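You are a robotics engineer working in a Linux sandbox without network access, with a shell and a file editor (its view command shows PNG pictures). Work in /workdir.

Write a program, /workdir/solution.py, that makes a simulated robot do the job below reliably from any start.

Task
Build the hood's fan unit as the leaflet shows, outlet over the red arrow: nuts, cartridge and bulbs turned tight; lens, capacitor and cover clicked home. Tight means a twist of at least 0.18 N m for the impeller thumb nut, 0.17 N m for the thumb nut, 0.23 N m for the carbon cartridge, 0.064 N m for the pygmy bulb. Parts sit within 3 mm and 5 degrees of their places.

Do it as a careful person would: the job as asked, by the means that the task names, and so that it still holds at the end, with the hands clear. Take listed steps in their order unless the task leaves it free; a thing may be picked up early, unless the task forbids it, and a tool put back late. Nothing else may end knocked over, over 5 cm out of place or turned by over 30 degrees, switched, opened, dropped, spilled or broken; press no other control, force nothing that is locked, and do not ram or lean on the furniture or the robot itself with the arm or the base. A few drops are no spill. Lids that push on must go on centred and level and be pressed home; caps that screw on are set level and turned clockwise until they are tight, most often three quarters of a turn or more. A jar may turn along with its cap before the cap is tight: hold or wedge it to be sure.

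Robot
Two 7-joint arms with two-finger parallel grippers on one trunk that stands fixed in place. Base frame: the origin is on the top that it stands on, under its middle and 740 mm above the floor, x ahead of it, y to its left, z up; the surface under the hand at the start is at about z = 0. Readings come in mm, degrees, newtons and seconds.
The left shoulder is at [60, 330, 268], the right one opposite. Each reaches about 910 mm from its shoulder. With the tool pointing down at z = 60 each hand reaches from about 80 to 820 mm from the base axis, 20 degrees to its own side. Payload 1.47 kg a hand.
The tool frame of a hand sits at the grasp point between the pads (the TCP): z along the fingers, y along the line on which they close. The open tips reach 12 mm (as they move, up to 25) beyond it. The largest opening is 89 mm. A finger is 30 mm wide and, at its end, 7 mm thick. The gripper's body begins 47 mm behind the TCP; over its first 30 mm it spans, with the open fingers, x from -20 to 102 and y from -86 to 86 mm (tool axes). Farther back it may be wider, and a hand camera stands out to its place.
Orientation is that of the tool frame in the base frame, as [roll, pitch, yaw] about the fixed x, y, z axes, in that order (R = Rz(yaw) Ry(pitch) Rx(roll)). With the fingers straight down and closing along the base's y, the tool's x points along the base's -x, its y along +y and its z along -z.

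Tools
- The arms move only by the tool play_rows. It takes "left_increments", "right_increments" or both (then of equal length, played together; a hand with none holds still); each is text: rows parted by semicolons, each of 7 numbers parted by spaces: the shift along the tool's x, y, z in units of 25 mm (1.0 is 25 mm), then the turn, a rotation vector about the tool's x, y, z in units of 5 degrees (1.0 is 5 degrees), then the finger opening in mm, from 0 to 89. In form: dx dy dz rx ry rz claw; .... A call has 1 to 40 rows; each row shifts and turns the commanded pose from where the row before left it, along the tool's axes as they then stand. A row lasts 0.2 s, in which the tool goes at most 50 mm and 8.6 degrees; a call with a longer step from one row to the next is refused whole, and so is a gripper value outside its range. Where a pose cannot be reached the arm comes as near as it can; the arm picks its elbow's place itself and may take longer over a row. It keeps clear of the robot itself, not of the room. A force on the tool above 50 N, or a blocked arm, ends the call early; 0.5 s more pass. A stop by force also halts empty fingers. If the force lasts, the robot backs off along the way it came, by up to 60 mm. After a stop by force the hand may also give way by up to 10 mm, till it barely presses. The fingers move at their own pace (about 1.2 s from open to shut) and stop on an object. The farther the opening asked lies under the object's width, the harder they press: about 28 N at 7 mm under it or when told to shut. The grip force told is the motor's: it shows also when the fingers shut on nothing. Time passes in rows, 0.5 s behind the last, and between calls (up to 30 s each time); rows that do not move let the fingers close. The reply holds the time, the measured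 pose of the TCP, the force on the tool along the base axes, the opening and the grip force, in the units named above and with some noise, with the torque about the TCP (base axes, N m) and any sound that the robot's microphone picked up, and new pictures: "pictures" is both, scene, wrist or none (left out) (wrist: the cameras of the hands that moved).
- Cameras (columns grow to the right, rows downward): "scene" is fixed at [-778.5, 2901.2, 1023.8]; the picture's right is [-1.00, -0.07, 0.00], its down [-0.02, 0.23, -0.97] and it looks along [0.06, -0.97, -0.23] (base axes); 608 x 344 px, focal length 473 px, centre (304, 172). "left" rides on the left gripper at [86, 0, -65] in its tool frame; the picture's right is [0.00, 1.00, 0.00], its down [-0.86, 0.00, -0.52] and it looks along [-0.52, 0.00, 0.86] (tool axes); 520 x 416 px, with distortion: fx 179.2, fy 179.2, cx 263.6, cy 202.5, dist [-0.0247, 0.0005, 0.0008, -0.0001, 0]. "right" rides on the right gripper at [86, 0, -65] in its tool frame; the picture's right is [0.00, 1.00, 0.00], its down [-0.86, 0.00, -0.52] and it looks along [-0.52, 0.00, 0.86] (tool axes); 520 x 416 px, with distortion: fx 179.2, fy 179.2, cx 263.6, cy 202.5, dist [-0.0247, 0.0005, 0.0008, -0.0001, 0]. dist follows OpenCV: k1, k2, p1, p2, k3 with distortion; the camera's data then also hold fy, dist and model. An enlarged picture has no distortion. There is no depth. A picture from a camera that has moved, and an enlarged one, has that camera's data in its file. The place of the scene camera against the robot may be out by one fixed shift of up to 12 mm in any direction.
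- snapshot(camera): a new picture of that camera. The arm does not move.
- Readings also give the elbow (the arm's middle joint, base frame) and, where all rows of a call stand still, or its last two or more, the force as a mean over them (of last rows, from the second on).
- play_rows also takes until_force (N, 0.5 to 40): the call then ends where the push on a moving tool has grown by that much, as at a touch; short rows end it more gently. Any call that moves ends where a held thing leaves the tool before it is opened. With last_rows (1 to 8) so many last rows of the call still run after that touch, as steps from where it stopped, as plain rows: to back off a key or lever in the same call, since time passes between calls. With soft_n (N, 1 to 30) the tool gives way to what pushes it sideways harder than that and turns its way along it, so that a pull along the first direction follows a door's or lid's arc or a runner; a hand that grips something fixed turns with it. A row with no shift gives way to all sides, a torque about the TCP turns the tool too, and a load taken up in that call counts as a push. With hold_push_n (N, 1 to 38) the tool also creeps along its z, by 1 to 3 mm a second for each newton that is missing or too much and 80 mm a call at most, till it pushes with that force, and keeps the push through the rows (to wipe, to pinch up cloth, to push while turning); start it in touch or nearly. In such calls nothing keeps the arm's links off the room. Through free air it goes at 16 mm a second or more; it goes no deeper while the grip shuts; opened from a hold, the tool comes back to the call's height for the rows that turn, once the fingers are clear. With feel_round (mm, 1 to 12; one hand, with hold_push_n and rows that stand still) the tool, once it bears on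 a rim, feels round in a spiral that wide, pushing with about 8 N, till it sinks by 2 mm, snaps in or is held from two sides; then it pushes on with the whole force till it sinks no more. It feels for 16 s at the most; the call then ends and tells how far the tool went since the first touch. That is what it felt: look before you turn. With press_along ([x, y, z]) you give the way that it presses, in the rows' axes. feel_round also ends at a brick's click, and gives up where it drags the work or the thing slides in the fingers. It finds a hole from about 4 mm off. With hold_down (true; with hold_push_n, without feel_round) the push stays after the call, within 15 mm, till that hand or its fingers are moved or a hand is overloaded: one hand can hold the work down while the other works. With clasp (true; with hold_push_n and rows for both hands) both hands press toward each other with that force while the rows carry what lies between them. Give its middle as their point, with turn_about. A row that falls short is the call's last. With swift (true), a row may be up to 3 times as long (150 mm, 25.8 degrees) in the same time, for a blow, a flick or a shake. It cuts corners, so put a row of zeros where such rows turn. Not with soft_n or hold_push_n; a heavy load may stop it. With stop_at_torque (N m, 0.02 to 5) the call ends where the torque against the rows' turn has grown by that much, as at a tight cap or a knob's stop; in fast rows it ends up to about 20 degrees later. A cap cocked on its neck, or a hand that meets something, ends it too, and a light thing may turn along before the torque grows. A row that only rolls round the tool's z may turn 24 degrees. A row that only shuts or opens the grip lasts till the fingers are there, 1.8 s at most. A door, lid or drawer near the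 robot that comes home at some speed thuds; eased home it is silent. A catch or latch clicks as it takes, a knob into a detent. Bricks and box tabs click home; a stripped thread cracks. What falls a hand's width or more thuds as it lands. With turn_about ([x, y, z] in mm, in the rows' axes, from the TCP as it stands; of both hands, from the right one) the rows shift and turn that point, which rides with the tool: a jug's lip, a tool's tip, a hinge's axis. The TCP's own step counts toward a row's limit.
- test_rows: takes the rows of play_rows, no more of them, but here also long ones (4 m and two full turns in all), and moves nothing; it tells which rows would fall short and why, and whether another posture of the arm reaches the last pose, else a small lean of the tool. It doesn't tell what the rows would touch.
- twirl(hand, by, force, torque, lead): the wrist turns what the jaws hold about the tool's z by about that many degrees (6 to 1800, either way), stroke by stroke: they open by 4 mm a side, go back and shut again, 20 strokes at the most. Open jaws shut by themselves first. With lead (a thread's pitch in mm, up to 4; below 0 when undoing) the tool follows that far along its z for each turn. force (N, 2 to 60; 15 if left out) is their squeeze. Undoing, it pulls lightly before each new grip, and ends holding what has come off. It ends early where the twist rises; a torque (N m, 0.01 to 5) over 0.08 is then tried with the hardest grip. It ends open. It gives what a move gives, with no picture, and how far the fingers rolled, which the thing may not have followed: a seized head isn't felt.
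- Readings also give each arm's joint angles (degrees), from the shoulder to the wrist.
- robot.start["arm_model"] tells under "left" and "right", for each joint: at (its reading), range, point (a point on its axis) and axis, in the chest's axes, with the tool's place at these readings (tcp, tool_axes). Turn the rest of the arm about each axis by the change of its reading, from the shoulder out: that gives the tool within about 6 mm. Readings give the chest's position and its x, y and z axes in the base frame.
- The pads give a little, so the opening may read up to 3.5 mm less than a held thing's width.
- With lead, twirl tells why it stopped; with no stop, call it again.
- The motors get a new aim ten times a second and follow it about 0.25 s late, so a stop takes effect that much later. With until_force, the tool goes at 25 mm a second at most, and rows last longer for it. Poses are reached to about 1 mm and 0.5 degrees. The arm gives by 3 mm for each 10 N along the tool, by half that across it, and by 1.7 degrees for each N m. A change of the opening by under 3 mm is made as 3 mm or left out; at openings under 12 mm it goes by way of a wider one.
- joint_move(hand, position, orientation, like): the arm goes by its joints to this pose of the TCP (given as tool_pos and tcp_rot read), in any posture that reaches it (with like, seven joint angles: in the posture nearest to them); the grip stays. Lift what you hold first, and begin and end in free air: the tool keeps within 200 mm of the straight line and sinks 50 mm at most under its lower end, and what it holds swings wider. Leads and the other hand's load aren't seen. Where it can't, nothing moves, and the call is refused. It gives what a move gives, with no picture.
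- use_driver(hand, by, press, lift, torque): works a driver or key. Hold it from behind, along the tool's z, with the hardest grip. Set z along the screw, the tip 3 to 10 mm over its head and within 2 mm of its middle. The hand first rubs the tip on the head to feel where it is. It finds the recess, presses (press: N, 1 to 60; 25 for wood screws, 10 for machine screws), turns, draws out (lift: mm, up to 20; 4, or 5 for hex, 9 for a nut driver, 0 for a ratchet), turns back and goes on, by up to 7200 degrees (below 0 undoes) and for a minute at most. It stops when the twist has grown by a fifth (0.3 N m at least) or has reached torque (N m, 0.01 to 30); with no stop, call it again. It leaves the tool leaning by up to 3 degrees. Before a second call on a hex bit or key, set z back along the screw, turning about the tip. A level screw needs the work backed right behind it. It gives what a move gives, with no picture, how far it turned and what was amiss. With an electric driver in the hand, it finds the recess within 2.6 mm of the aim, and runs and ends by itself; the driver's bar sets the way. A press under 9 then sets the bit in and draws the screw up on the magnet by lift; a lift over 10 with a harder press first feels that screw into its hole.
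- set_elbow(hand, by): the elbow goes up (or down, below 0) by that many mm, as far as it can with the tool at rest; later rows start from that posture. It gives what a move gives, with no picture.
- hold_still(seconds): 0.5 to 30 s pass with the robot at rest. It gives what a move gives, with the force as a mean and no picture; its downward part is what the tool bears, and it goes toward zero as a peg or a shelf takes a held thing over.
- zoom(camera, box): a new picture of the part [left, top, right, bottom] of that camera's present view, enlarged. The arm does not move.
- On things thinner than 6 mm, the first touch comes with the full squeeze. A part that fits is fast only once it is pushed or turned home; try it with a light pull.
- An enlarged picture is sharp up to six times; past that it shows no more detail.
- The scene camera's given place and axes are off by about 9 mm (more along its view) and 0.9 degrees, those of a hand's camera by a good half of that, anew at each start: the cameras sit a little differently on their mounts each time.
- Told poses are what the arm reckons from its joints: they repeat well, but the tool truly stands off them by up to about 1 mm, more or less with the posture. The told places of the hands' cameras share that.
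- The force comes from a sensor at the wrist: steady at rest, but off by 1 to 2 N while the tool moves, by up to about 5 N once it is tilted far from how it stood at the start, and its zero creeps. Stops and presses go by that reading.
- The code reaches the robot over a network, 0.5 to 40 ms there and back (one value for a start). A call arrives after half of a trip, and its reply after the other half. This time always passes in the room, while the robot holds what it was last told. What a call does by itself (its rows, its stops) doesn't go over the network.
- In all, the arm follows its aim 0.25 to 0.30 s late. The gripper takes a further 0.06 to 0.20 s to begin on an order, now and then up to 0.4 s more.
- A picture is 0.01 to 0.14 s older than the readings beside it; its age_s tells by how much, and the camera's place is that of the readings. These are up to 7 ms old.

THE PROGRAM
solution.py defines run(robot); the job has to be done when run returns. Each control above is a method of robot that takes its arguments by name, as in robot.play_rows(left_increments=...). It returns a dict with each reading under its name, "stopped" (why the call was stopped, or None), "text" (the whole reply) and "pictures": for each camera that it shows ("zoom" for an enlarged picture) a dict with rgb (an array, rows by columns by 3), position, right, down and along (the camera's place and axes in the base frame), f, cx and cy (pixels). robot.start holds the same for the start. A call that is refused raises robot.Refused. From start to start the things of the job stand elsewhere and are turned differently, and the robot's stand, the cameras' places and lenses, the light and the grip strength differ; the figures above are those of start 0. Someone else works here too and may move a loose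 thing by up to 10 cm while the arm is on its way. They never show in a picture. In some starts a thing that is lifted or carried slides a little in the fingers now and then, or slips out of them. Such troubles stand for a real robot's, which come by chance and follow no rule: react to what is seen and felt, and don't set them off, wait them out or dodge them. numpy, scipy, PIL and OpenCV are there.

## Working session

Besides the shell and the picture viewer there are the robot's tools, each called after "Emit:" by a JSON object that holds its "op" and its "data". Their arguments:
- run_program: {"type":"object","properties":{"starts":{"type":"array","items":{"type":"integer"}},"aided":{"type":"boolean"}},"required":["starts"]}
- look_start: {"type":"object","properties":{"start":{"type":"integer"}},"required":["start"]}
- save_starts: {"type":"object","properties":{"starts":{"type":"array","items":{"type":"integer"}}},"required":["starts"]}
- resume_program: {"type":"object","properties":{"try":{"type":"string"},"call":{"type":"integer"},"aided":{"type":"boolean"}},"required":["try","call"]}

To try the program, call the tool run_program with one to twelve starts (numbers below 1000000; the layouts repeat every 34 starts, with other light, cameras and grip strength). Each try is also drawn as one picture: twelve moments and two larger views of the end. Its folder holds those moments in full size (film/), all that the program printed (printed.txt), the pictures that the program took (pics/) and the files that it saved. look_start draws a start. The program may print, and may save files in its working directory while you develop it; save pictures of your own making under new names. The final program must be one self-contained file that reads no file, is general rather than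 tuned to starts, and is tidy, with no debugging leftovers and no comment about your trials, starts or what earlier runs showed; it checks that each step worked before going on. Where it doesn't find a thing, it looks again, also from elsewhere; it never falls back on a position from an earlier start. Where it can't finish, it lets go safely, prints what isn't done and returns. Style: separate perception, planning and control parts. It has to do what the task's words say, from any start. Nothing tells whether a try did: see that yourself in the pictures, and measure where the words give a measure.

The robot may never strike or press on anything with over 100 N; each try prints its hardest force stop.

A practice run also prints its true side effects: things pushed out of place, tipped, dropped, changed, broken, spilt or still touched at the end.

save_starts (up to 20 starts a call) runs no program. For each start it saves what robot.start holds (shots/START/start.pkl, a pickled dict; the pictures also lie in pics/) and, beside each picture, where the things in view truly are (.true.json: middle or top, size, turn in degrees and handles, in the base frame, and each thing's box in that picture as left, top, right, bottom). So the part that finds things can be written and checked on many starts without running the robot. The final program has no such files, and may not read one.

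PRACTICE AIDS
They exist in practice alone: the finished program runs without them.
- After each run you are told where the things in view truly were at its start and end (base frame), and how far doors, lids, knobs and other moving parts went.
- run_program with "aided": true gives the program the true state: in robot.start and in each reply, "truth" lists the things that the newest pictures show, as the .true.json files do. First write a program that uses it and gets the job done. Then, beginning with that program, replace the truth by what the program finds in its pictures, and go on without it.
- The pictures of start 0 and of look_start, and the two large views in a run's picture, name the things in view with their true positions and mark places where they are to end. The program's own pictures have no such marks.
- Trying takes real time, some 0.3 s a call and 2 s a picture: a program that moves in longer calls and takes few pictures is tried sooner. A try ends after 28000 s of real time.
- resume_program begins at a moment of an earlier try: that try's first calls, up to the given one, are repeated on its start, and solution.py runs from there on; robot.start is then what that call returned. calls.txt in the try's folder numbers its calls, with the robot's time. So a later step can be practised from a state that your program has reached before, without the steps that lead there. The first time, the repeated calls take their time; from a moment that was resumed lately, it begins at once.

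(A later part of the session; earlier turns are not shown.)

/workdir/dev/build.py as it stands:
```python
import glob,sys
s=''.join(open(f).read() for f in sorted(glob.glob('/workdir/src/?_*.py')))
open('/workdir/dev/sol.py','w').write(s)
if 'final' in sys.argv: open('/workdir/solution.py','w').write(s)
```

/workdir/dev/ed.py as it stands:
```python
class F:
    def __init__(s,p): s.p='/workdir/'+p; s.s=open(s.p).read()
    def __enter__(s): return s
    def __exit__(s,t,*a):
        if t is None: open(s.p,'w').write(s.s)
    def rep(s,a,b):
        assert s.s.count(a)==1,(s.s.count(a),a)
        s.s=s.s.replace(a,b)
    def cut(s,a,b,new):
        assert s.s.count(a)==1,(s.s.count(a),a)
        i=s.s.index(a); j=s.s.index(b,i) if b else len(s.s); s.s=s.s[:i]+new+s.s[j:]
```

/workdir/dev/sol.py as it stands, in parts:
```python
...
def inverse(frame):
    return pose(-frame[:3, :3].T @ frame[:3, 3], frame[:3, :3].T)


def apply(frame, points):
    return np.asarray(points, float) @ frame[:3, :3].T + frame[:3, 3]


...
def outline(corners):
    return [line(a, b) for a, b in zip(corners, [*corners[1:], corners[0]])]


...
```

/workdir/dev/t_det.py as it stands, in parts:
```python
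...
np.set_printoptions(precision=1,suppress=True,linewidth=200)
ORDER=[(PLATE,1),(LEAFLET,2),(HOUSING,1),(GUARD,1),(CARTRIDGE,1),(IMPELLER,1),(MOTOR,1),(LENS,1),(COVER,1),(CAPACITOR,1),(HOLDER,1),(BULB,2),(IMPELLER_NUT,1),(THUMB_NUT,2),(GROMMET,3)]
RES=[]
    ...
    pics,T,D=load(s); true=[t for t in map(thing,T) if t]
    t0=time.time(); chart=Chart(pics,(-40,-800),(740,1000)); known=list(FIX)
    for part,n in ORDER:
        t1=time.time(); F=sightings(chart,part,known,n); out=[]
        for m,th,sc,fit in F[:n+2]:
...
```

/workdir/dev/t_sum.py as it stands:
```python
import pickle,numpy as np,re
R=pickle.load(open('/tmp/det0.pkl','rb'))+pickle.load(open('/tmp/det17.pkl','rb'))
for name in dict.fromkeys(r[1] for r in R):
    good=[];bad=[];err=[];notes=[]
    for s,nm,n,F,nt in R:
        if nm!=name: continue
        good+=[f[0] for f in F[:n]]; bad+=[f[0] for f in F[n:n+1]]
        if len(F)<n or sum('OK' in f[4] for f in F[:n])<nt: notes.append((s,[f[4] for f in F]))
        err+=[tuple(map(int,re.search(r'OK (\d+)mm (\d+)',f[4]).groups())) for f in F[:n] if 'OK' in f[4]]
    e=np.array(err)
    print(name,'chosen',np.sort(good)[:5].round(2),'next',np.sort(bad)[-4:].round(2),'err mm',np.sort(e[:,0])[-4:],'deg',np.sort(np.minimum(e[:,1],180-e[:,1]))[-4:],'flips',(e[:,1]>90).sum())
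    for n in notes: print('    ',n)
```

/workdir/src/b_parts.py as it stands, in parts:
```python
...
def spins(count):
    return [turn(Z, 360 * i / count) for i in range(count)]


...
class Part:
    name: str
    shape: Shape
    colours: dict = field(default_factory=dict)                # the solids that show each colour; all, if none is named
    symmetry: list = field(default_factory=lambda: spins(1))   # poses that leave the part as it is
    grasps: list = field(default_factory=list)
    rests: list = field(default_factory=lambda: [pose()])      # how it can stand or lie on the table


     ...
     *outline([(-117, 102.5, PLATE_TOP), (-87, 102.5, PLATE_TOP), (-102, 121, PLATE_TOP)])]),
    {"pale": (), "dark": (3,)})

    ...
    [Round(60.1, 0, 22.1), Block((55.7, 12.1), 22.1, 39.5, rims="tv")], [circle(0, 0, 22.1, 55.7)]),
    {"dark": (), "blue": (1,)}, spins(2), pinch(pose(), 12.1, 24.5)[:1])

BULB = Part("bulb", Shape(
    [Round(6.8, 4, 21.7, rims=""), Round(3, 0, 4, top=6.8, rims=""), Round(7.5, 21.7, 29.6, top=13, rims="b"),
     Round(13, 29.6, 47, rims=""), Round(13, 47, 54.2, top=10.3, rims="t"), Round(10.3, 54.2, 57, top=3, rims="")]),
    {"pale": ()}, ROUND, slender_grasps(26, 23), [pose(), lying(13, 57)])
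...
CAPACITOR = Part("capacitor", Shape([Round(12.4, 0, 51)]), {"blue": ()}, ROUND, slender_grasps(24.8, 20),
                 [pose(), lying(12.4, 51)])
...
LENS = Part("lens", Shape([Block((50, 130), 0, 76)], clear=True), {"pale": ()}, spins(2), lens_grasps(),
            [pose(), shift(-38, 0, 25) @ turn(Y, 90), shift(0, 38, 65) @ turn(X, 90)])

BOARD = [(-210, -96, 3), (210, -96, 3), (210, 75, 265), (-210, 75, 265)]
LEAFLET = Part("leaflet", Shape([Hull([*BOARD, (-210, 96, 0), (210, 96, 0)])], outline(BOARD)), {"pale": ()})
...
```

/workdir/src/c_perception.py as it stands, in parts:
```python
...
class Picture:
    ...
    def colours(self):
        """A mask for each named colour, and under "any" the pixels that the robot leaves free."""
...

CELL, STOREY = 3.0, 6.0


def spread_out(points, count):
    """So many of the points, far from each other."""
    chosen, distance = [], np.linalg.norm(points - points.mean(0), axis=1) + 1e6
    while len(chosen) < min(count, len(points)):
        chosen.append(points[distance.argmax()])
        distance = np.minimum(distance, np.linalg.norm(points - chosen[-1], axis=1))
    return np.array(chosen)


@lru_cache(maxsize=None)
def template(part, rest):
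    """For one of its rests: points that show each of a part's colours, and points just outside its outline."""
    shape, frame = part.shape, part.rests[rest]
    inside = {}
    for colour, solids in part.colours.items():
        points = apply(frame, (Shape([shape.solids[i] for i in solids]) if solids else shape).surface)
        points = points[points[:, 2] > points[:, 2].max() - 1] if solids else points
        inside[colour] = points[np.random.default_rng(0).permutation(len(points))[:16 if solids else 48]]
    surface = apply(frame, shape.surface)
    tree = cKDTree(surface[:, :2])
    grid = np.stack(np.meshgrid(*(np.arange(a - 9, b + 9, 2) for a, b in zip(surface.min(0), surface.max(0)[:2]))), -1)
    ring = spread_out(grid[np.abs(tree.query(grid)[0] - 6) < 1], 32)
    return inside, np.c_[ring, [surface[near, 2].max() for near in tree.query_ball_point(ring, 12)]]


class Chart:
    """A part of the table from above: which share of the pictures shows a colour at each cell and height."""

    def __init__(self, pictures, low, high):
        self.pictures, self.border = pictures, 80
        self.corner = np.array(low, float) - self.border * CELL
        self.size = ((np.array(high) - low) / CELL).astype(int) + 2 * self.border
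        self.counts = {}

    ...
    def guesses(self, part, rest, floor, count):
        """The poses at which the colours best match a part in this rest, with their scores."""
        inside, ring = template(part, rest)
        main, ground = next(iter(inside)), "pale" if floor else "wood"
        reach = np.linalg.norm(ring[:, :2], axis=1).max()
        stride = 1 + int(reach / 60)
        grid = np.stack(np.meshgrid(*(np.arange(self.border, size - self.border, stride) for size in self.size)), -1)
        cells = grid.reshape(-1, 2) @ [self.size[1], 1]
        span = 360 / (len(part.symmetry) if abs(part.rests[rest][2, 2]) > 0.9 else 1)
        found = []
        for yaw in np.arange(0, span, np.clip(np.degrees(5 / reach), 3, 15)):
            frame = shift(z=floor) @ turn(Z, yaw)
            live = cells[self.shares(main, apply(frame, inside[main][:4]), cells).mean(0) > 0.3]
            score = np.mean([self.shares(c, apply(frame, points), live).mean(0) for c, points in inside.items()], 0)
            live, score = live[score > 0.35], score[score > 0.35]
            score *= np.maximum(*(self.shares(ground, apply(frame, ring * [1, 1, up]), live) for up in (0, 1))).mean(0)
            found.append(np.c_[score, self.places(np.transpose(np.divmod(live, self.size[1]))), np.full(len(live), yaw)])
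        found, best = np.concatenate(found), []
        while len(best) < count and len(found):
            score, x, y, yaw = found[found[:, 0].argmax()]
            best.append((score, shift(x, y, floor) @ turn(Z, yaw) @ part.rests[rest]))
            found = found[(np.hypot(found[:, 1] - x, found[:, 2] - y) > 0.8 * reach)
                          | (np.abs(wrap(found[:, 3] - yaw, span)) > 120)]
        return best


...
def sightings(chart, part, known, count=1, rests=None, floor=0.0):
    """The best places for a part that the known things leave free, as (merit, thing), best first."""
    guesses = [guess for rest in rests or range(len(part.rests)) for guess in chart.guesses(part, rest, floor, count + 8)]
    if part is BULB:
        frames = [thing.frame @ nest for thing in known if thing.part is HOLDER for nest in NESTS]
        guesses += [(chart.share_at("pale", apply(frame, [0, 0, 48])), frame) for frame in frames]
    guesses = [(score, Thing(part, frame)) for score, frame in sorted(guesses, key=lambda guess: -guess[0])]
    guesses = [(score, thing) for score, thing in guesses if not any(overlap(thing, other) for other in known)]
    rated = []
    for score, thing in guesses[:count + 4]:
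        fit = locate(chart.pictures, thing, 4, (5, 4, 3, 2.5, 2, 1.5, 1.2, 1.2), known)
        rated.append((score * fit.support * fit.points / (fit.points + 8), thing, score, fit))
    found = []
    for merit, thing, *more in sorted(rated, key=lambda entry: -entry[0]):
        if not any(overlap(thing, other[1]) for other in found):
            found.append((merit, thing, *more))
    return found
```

View /workdir/v/a.png

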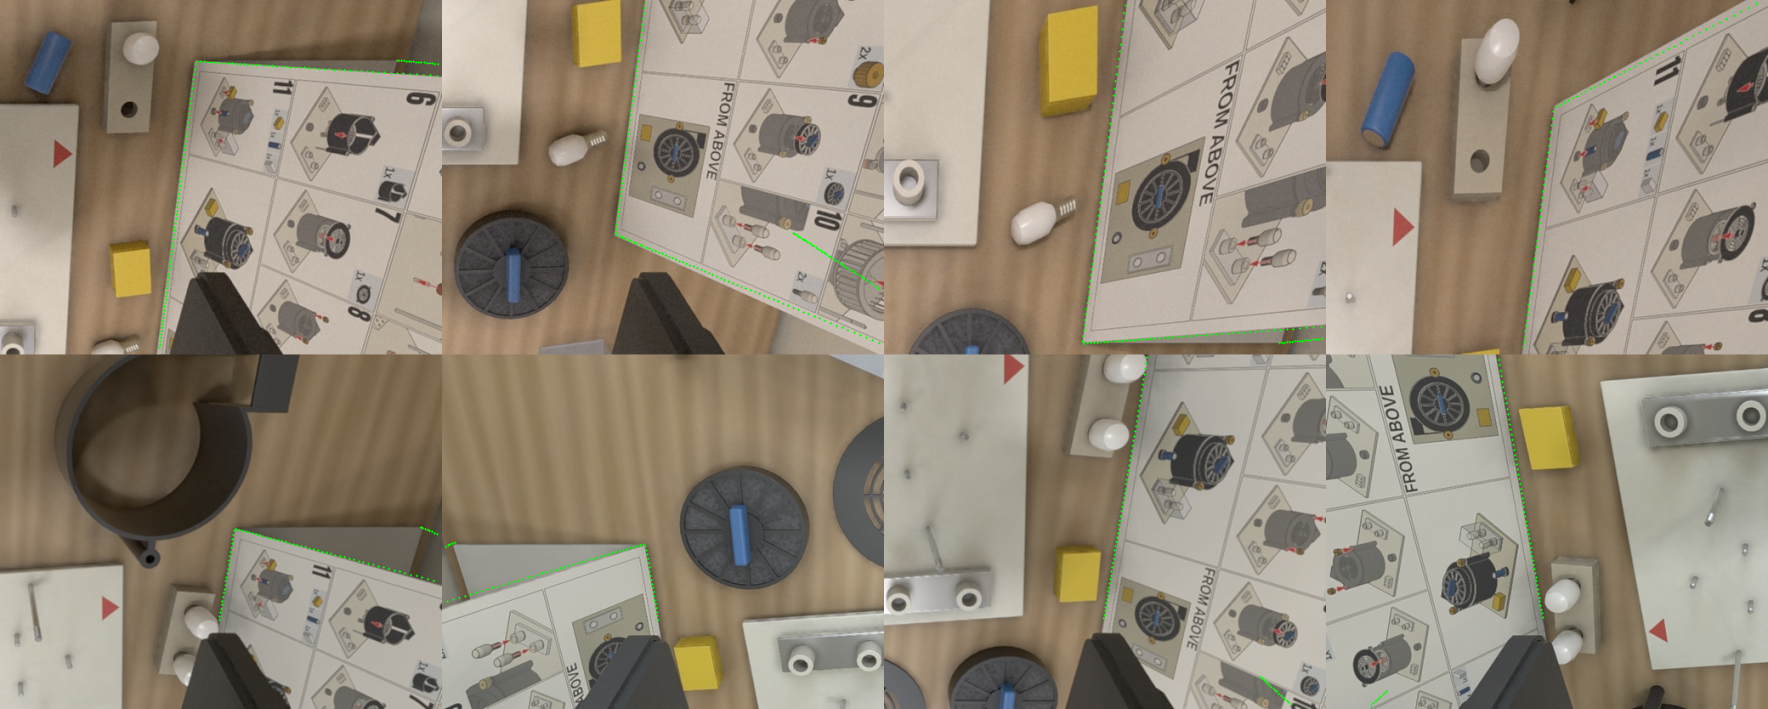

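```bash
cd /workdir/dev; python - <<'E'
from ed import F
with F('src/c_perception.py') as f:
    f.cut('def spread_out(','class Chart:','''def spread_out(points, count):
    """So many of the points, each as far as can be from those before it."""
    chosen, distance = [], np.linalg.norm(points - points.mean(0), axis=1) + 1e6
    while len(chosen) < min(count, len(points)):
        chosen.append(points[distance.argmax()])
        distance = np.minimum(distance, np.linalg.norm(points - chosen[-1], axis=1))
    return np.array(chosen)


@lru_cache(maxsize=None)
def template(part, rest):
    """A part at rest, from above: points that show each of its colours, and points just outside its outline."""
    back, surface = inverse(part.rests[rest]), apply(part.rests[rest], part.shape.surface)
    step = 1.0 + part.shape.reach / 200
    axes = [np.arange(low - 9, high + 9, step) for low, high in zip(surface.min(0)[:2], surface.max(0))]
    tops = np.stack(np.meshgrid(*axes, [0.0]), -1)[:, :, 0]
    for z in np.arange(1, surface[:, 2].max(), 2 * step):
        tops[part.shape.distance(apply(back, (tops * [1, 1, 0] + z * Z).reshape(-1, 3))).reshape(tops.shape[:2]) < 0, 2] = z
    depth = step * ndimage.distance_transform_edt(tops[..., 2])
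    gap, nearest = ndimage.distance_transform_edt(tops[..., 2] == 0, step, return_indices=True)
    tops[..., 2] = tops[(*nearest, 2)]
    low = tops[..., 2] < HIGHEST_CHARTED
    main, *others = part.colours
    inside = {main: np.r_[spread_out(tops[low & (depth > 1.9) & (depth < 5)], 32), spread_out(tops[low & (depth > 2.9)], 16)]}
    for colour in others:
        points = tops[part.shape.solids[part.colours[colour]].distance(apply(back, tops)) < 0.1]
        inside[colour] = spread_out(points[points[:, 2] > points[:, 2].max() - 1], 16)
    return inside, spread_out(tops[low & (np.abs(gap - 5.5) < step)], 36)


''')
    f.rep('CELL, STOREY = 3.0, 6.0','CELL, STOREY, HIGHEST_CHARTED = 3.0, 6.0, 135.0')
    f.rep('stride = 1 + int(reach / 60)','stride = 1 + int(reach / 130)')
    f.rep('inside[main][:4]), cells).mean(0) > 0.3]','inside[main][-5:]), cells).mean(0) > 0.3]')
    f.rep('for up in (0, 1))).mean(0)','for up in (0, 1))).mean(0) ** 2')
    f.rep('span)) > 120)]','span)) > 35)]')
    f.rep('np.clip(np.degrees(5 / reach), 3, 15)','np.clip(np.degrees(4.5 / reach), 2, 15)')
    f.rep('(5, 4, 3, 2.5, 2, 1.5, 1.2, 1.2)','(6, 5, 4, 3, 2.5, 2, 1.5, 1.2, 1.2)')
with F('src/b_parts.py') as f:
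    import re
    f.s=re.sub(r'\{"(\w+)": \(\)\}',r'{"\1": None}',f.s)
    f.rep('{"pale": (), "dark": (3,)}','{"pale": None, "dark": 3}')
    f.rep('{"dark": (), "blue": (1,)}','{"dark": None, "blue": 1}')
    f.rep('{"grey": None}, spins(3)','{"pale": None}, spins(3)')
    f.rep('# the solids that show each colour; all, if none is named','# its main colour, and the solids that show others')
    f.rep('(210, 75, 265), (-210, 75, 265)','(210, 70, 265), (-210, 70, 265)')
with F('dev/t_det.py') as f:
    f.rep("(LEAFLET,2)","(LEAFLET,1)")
    f.rep("sightings(chart,part,known,n)","sightings(chart,part,known,n,{BULB:[1],CAPACITOR:[1],LENS:[0,1]}.get(part))")
    f.rep("(-40,-800),(740,1000)","(-20,-800),(720,1000)")
E
python build.py; export OMP_NUM_THREADS=1; time (python t_det.py $(seq 0 16) > /tmp/d0.txt &  python t_det.py $(seq 17 33) > /tmp/d1.txt; wait); python t_sum.py | cut -c1-200
```

```text
plate chosen [0.05 0.06 0.08 0.09 0.1 ] next [0.13 0.14 0.14 0.14] err mm [2 2 3 3] deg [1 1 1 1] flips 0
     (5, ['0.08(0.41*0.20) [364 340  62]', '0.06(0.44*0.14) [ 546 -326   61]', '0.05(0.41*0.13) [ 374 -658   61]'])
     (7, ['0.13(0.56*0.23) [ 370 -752   61]', '0.07(0.41*0.17) [ 530 -390   61]', '0.06(0.41*0.16) [ 508 -410   61]'])
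     (10, ['0.10(0.48*0.20) [ 370 -655   61]', '0.06(0.39*0.15) [ 563 -320   61]', '0.05(0.34*0.14) [ 503 -331   61]'])
     (16, ['0.11(0.51*0.21) [ 369 -655   61]', '0.06(0.42*0.14) [ 395 -473   61]', '0.05(0.38*0.14) [ 442 -489   61]'])
     (26, ['0.09(0.39*0.22) [ 370 -255   62]', '0.05(0.44*0.12) [ 268 -217   62]', '0.05(0.36*0.15) [557  87  61]'])
     (27, ['0.05(0.43*0.12) [482  41  62]', '0.05(0.39*0.13) [405  43  61]', '0.04(0.39*0.11) [345 689  62]'])
     (28, ['0.11(0.50*0.22) [ 369 -745   62]', '0.06(0.38*0.17) [ 513 -414   61]', '0.06(0.46*0.13) [ 261 -714   61]'])
     (30, ['0.06(0.39*0.17) [ 375 -453   61]', '0.05(0.38*0.14) [303 496  61]', '0.03(0.33*0.10) [ 303 -237   61]'])
     (33, ['0.14(0.49*0.29) [ 370 -556   62]', '0.10(0.39*0.25) [448 388  62]', '0.08(0.36*0.21) [ 292 -231   62]'])
leaflet chosen [0.05 0.06 0.08 0.08 0.08] next [0.11 0.12 0.12 0.16] err mm [2 2 3 4] deg [0 1 1 1] flips 2
     (5, ['0.10(0.29*0.34) [359 -11 132]', '0.07(0.27*0.28) [237 -55 132]', '0.06(0.27*0.22) [468   3 132]'])
     (16, ['0.12(0.28*0.42) [373  47 132]', '0.09(0.28*0.33) [346  46 132]', '0.05(0.28*0.21) [658   9 132]'])
     (20, ['0.09(0.28*0.31) [ 327 -689  132]', '0.08(0.26*0.32) [675 -65 132]', '0.06(0.31*0.21) [662 189 132]'])
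     (21, ['0.26(0.33*0.81) OK 2mm 0deg', '0.16(0.34*0.49) [ 224 -760  132]', '0.08(0.29*0.29) [ 281 -521  132]'])
     (30, ['0.10(0.29*0.34) [ 327 -689  132]', '0.09(0.27*0.35) [358 125 132]', '0.08(0.30*0.30) [674 220 132]'])
housing chosen [0.2  0.5  0.51 0.52 0.54] next [0.23 0.24 0.25 0.27] err mm [3 3 4 5] deg [1 1 1 1] flips 0
     (25, ['0.20(0.88*0.22) [556 396  45]', '0.18(0.78*0.23) OK 4mm 119deg', '0.15(0.76*0.19) [556 371  44]'])
guard chosen [0.05 0.05 0.06 0.07 0.07] next [0.1  0.1  0.11 0.11] err mm [2 2 2 3] deg [28 35 57 80] flips 0
     (0, ['0.06(0.45*0.14) [534 665  10]', '0.05(0.32*0.15) [599 721  10]'])
     (1, ['0.10(0.56*0.18) [494  69  10]', '0.05(0.38*0.14) [527 143  10]', '0.05(0.41*0.12) [484 143  10]'])
     (3, ['0.11(0.46*0.24) [548 713  10]', '0.06(0.36*0.18) [608 653  10]'])
     (4, ['0.11(0.33*0.33) [ 452 -801   10]', '0.08(0.43*0.19) [574 317  10]'])
     (5, ['0.11(0.34*0.32) [ 442 -720   10]', '0.10(0.43*0.24) [505 394  10]'])
     (9, ['0.09(0.45*0.20) [480 193  10]', '0.05(0.38*0.13) [532 275  10]'])
     (10, ['0.08(0.45*0.19) [596 410  10]', '0.08(0.43*0.18) [588 388  10]', '0.03(0.35*0.10) [663 422  10]'])
     (11, ['0.14(0.51*0.27) [561 136  10]', '0.05(0.40*0.12) [639 176  10]'])
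     (13, ['0.13(0.36*0.37) [ 447 -718   10]', '0.04(0.51*0.09) [487 279  10]'])
     (14, ['0.08(0.49*0.16) [540 701  10]', '0.06(0.42*0.15) [570 713  10]', '0.04(0.33*0.11) [603 755  10]'])
     (16, ['0.08(0.56*0.14) [490 440  10]', '0.02(0.34*0.05) [559 406  10]'])
     (17, ['0.08(0.51*0.15) [508 496  10]', '0.04(0.36*0.12) [566 591  10]'])
     (18, ['0.14(0.35*0.41) [ 445 -721   10]', '0.08(0.52*0.15) [476 291  10]'])
     (19, ['0.09(0.39*0.24) [562 418  10]', '0.09(0.41*0.23) [537 394  10]', '0.07(0.34*0.22) [604 442  10]'])
     (20, ['0.07(0.41*0.18) [561 545  10]', '0.05(0.33*0.14) [509 634  10]'])
     (21, ['0.09(0.47*0.19) [523 720  10]', '0.04(0.33*0.13) [561 651  10]'])
     (22, ['0.07(0.46*0.15) [517 459  10]', '0.05(0.42*0.12) [550 464  10]', '0.02(0.32*0.08) [601 417  10]'])
     (23, ['0.08(0.52*0.15) [523 560  10]', '0.03(0.35*0.07) [439 618  10]'])
     (24, ['0.10(0.57*0.17) [478 115  10]', '0.07(0.57*0.13) [484  81  10]', '0.07(0.41*0.17) [465  33  10]'])
     (25, ['0.14(0.38*0.36) [ 444 -717   10]', '0.09(0.47*0.18) [610 395  10]'])
     (26, ['0.07(0.49*0.15) [499 703  10]', '0.02(0.34*0.07) [550 790  10]'])
     (27, ['0.08(0.50*0.16) [457 738  10]', '0.05(0.34*0.14) [434 815  10]'])
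     (29, ['0.07(0.56*0.13) [482  97  10]', '0.06(0.60*0.11) [500  72  10]', '0.05(0.39*0.14) [511 150  10]'])
     (30, ['0.05(0.49*0.10) [471 459  10]', '0.04(0.35*0.12) [477 548  10]'])
     (31, ['0.05(0.42*0.12) [556 649  10]', '0.02(0.30*0.06) [574 713  10]'])
     (33, ['0.13(0.48*0.27) [478 395  10]', '0.11(0.47*0.23) [477 369  10]', '0.06(0.32*0.20) [535 466  10]'])
cartridge chosen [0.4  0.41 0.42 0.43 0.46] next [0.05 0.06 0.06 0.06] err mm [3 3 3 3] deg [2 3 5 8] flips 0
impeller chosen [0.3  0.34 0.37 0.4  0.41] next [0.22 0.22 0.22 0.29] err mm [3 3 3 4] deg [0 0 0 0] flips 0
motor chosen [0.12 0.23 0.24 0.24 0.26] next [0.14 0.15 0.17 0.19] err mm [3 3 3 3] deg [1 1 1 1] flips 0
     (10, ['0.12(0.42*0.29) [ 564 -791   30]', '0.11(0.34*0.34) [584 168  30]', '0.07(0.38*0.17) [ 539 -410   30]'])
lens chosen [0.08 0.11 0.12 0.13 0.14] next [0.2  0.21 0.22 0.24] err mm [3 4 4 4] deg [1 1 1 1] flips 13
     (0, ['0.11(0.77*0.14) [-16 519  37]', '0.10(0.79*0.13) [-14 648  37]'])
     (1, ['0.08(0.75*0.11) [-20 128  38]', '0.07(0.75*0.10) [ -19 -432   37]', '0.06(0.68*0.10) [ -20 -125   38]'])
     (20, ['0.17(0.52*0.33) [551 116  37]', '0.13(0.51*0.26) [532 295  38]', '0.00(0.52*0.00) [ 517 -800   38]'])
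     (23, ['0.13(0.68*0.19) [ 693 -162   37]', '0.13(0.65*0.20) [694 547  37]'])
     (27, ['0.12(0.63*0.20) [-20 581  38]', '0.08(0.55*0.15) [-19 182  38]', '0.04(0.58*0.08) [-10 483  37]'])
     (30, ['0.14(0.53*0.27) [534 259  38]', '0.07(0.53*0.14) [-21 596  37]', '0.00(0.52*0.00) [ 523 -788   38]'])
cover chosen [0.38 0.48 0.51 0.52 0.53] next [0.43 0.45 0.46 0.56] err mm [2 3 4 4] deg [1 1 1 1] flips 0
capacitor chosen [0.38 0.39 0.4  0.43 0.44] next [] err mm [3 4 4 4] deg [1 2 2 3] flips 12
bulb holder chosen [0.06 0.09 0.3  0.35 0.38] next [0.16 0.16 0.17 0.19] err mm [2 2 3 4] deg [0 0 0 1] flips 0
     (30, ['0.06(0.30*0.22) [522 443  10]', '0.06(0.24*0.24) [111 995   9]', '0.05(0.26*0.18) [526 202   9]'])
bulb chosen [0.13 0.15 0.16 0.17 0.18] next [0.17 0.18 0.2  0.22] err mm [4 4 5 6] deg [ 6  7 11 90] flips 0
     (10, ['0.54(0.76*0.73) OK 2mm 1deg'])
     (16, ['0.65(0.73*0.92) OK 1mm 0deg', '0.18(0.50*0.38) [511 115  32]'])
     (26, ['0.66(0.74*0.93) OK 0mm 0deg'])
     (28, ['0.70(0.79*0.91) OK 1mm 2deg'])
     (30, ['0.16(0.40*0.40) [580 -10  13]', '0.15(0.40*0.39) [595 374  12]', '0.14(0.41*0.34) [ 572 -582   12]'])
     (33, ['0.17(0.41*0.42) [ 569 -691   13]', '0.13(0.36*0.38) [589 277  12]', '0.12(0.36*0.35) [ 583 -114   12]', '0.00(0.00*0.71) [545 363  32]'])
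impeller nut chosen [0.49 0.55 0.58 0.59 0.6 ] next [0.07 0.08 0.08 0.09] err mm [3 3 4 6] deg [0 0 0 0] flips 0
thumb nut chosen [0.38 0.39 0.42 0.42 0.47] next [0.32 0.32 0.36 0.38] err mm [3 4 4 6] deg [0 0 0 0] flips 0
grommet chosen [0.07 0.1  0.44 0.48 0.5 ] next [0.13 0.14 0.15 0.16] err mm [ 4  5 10 11] deg [0 0 0 0] flips 0
real	7m21.410s
user	13m36.367s
sys	0m34.110s
```

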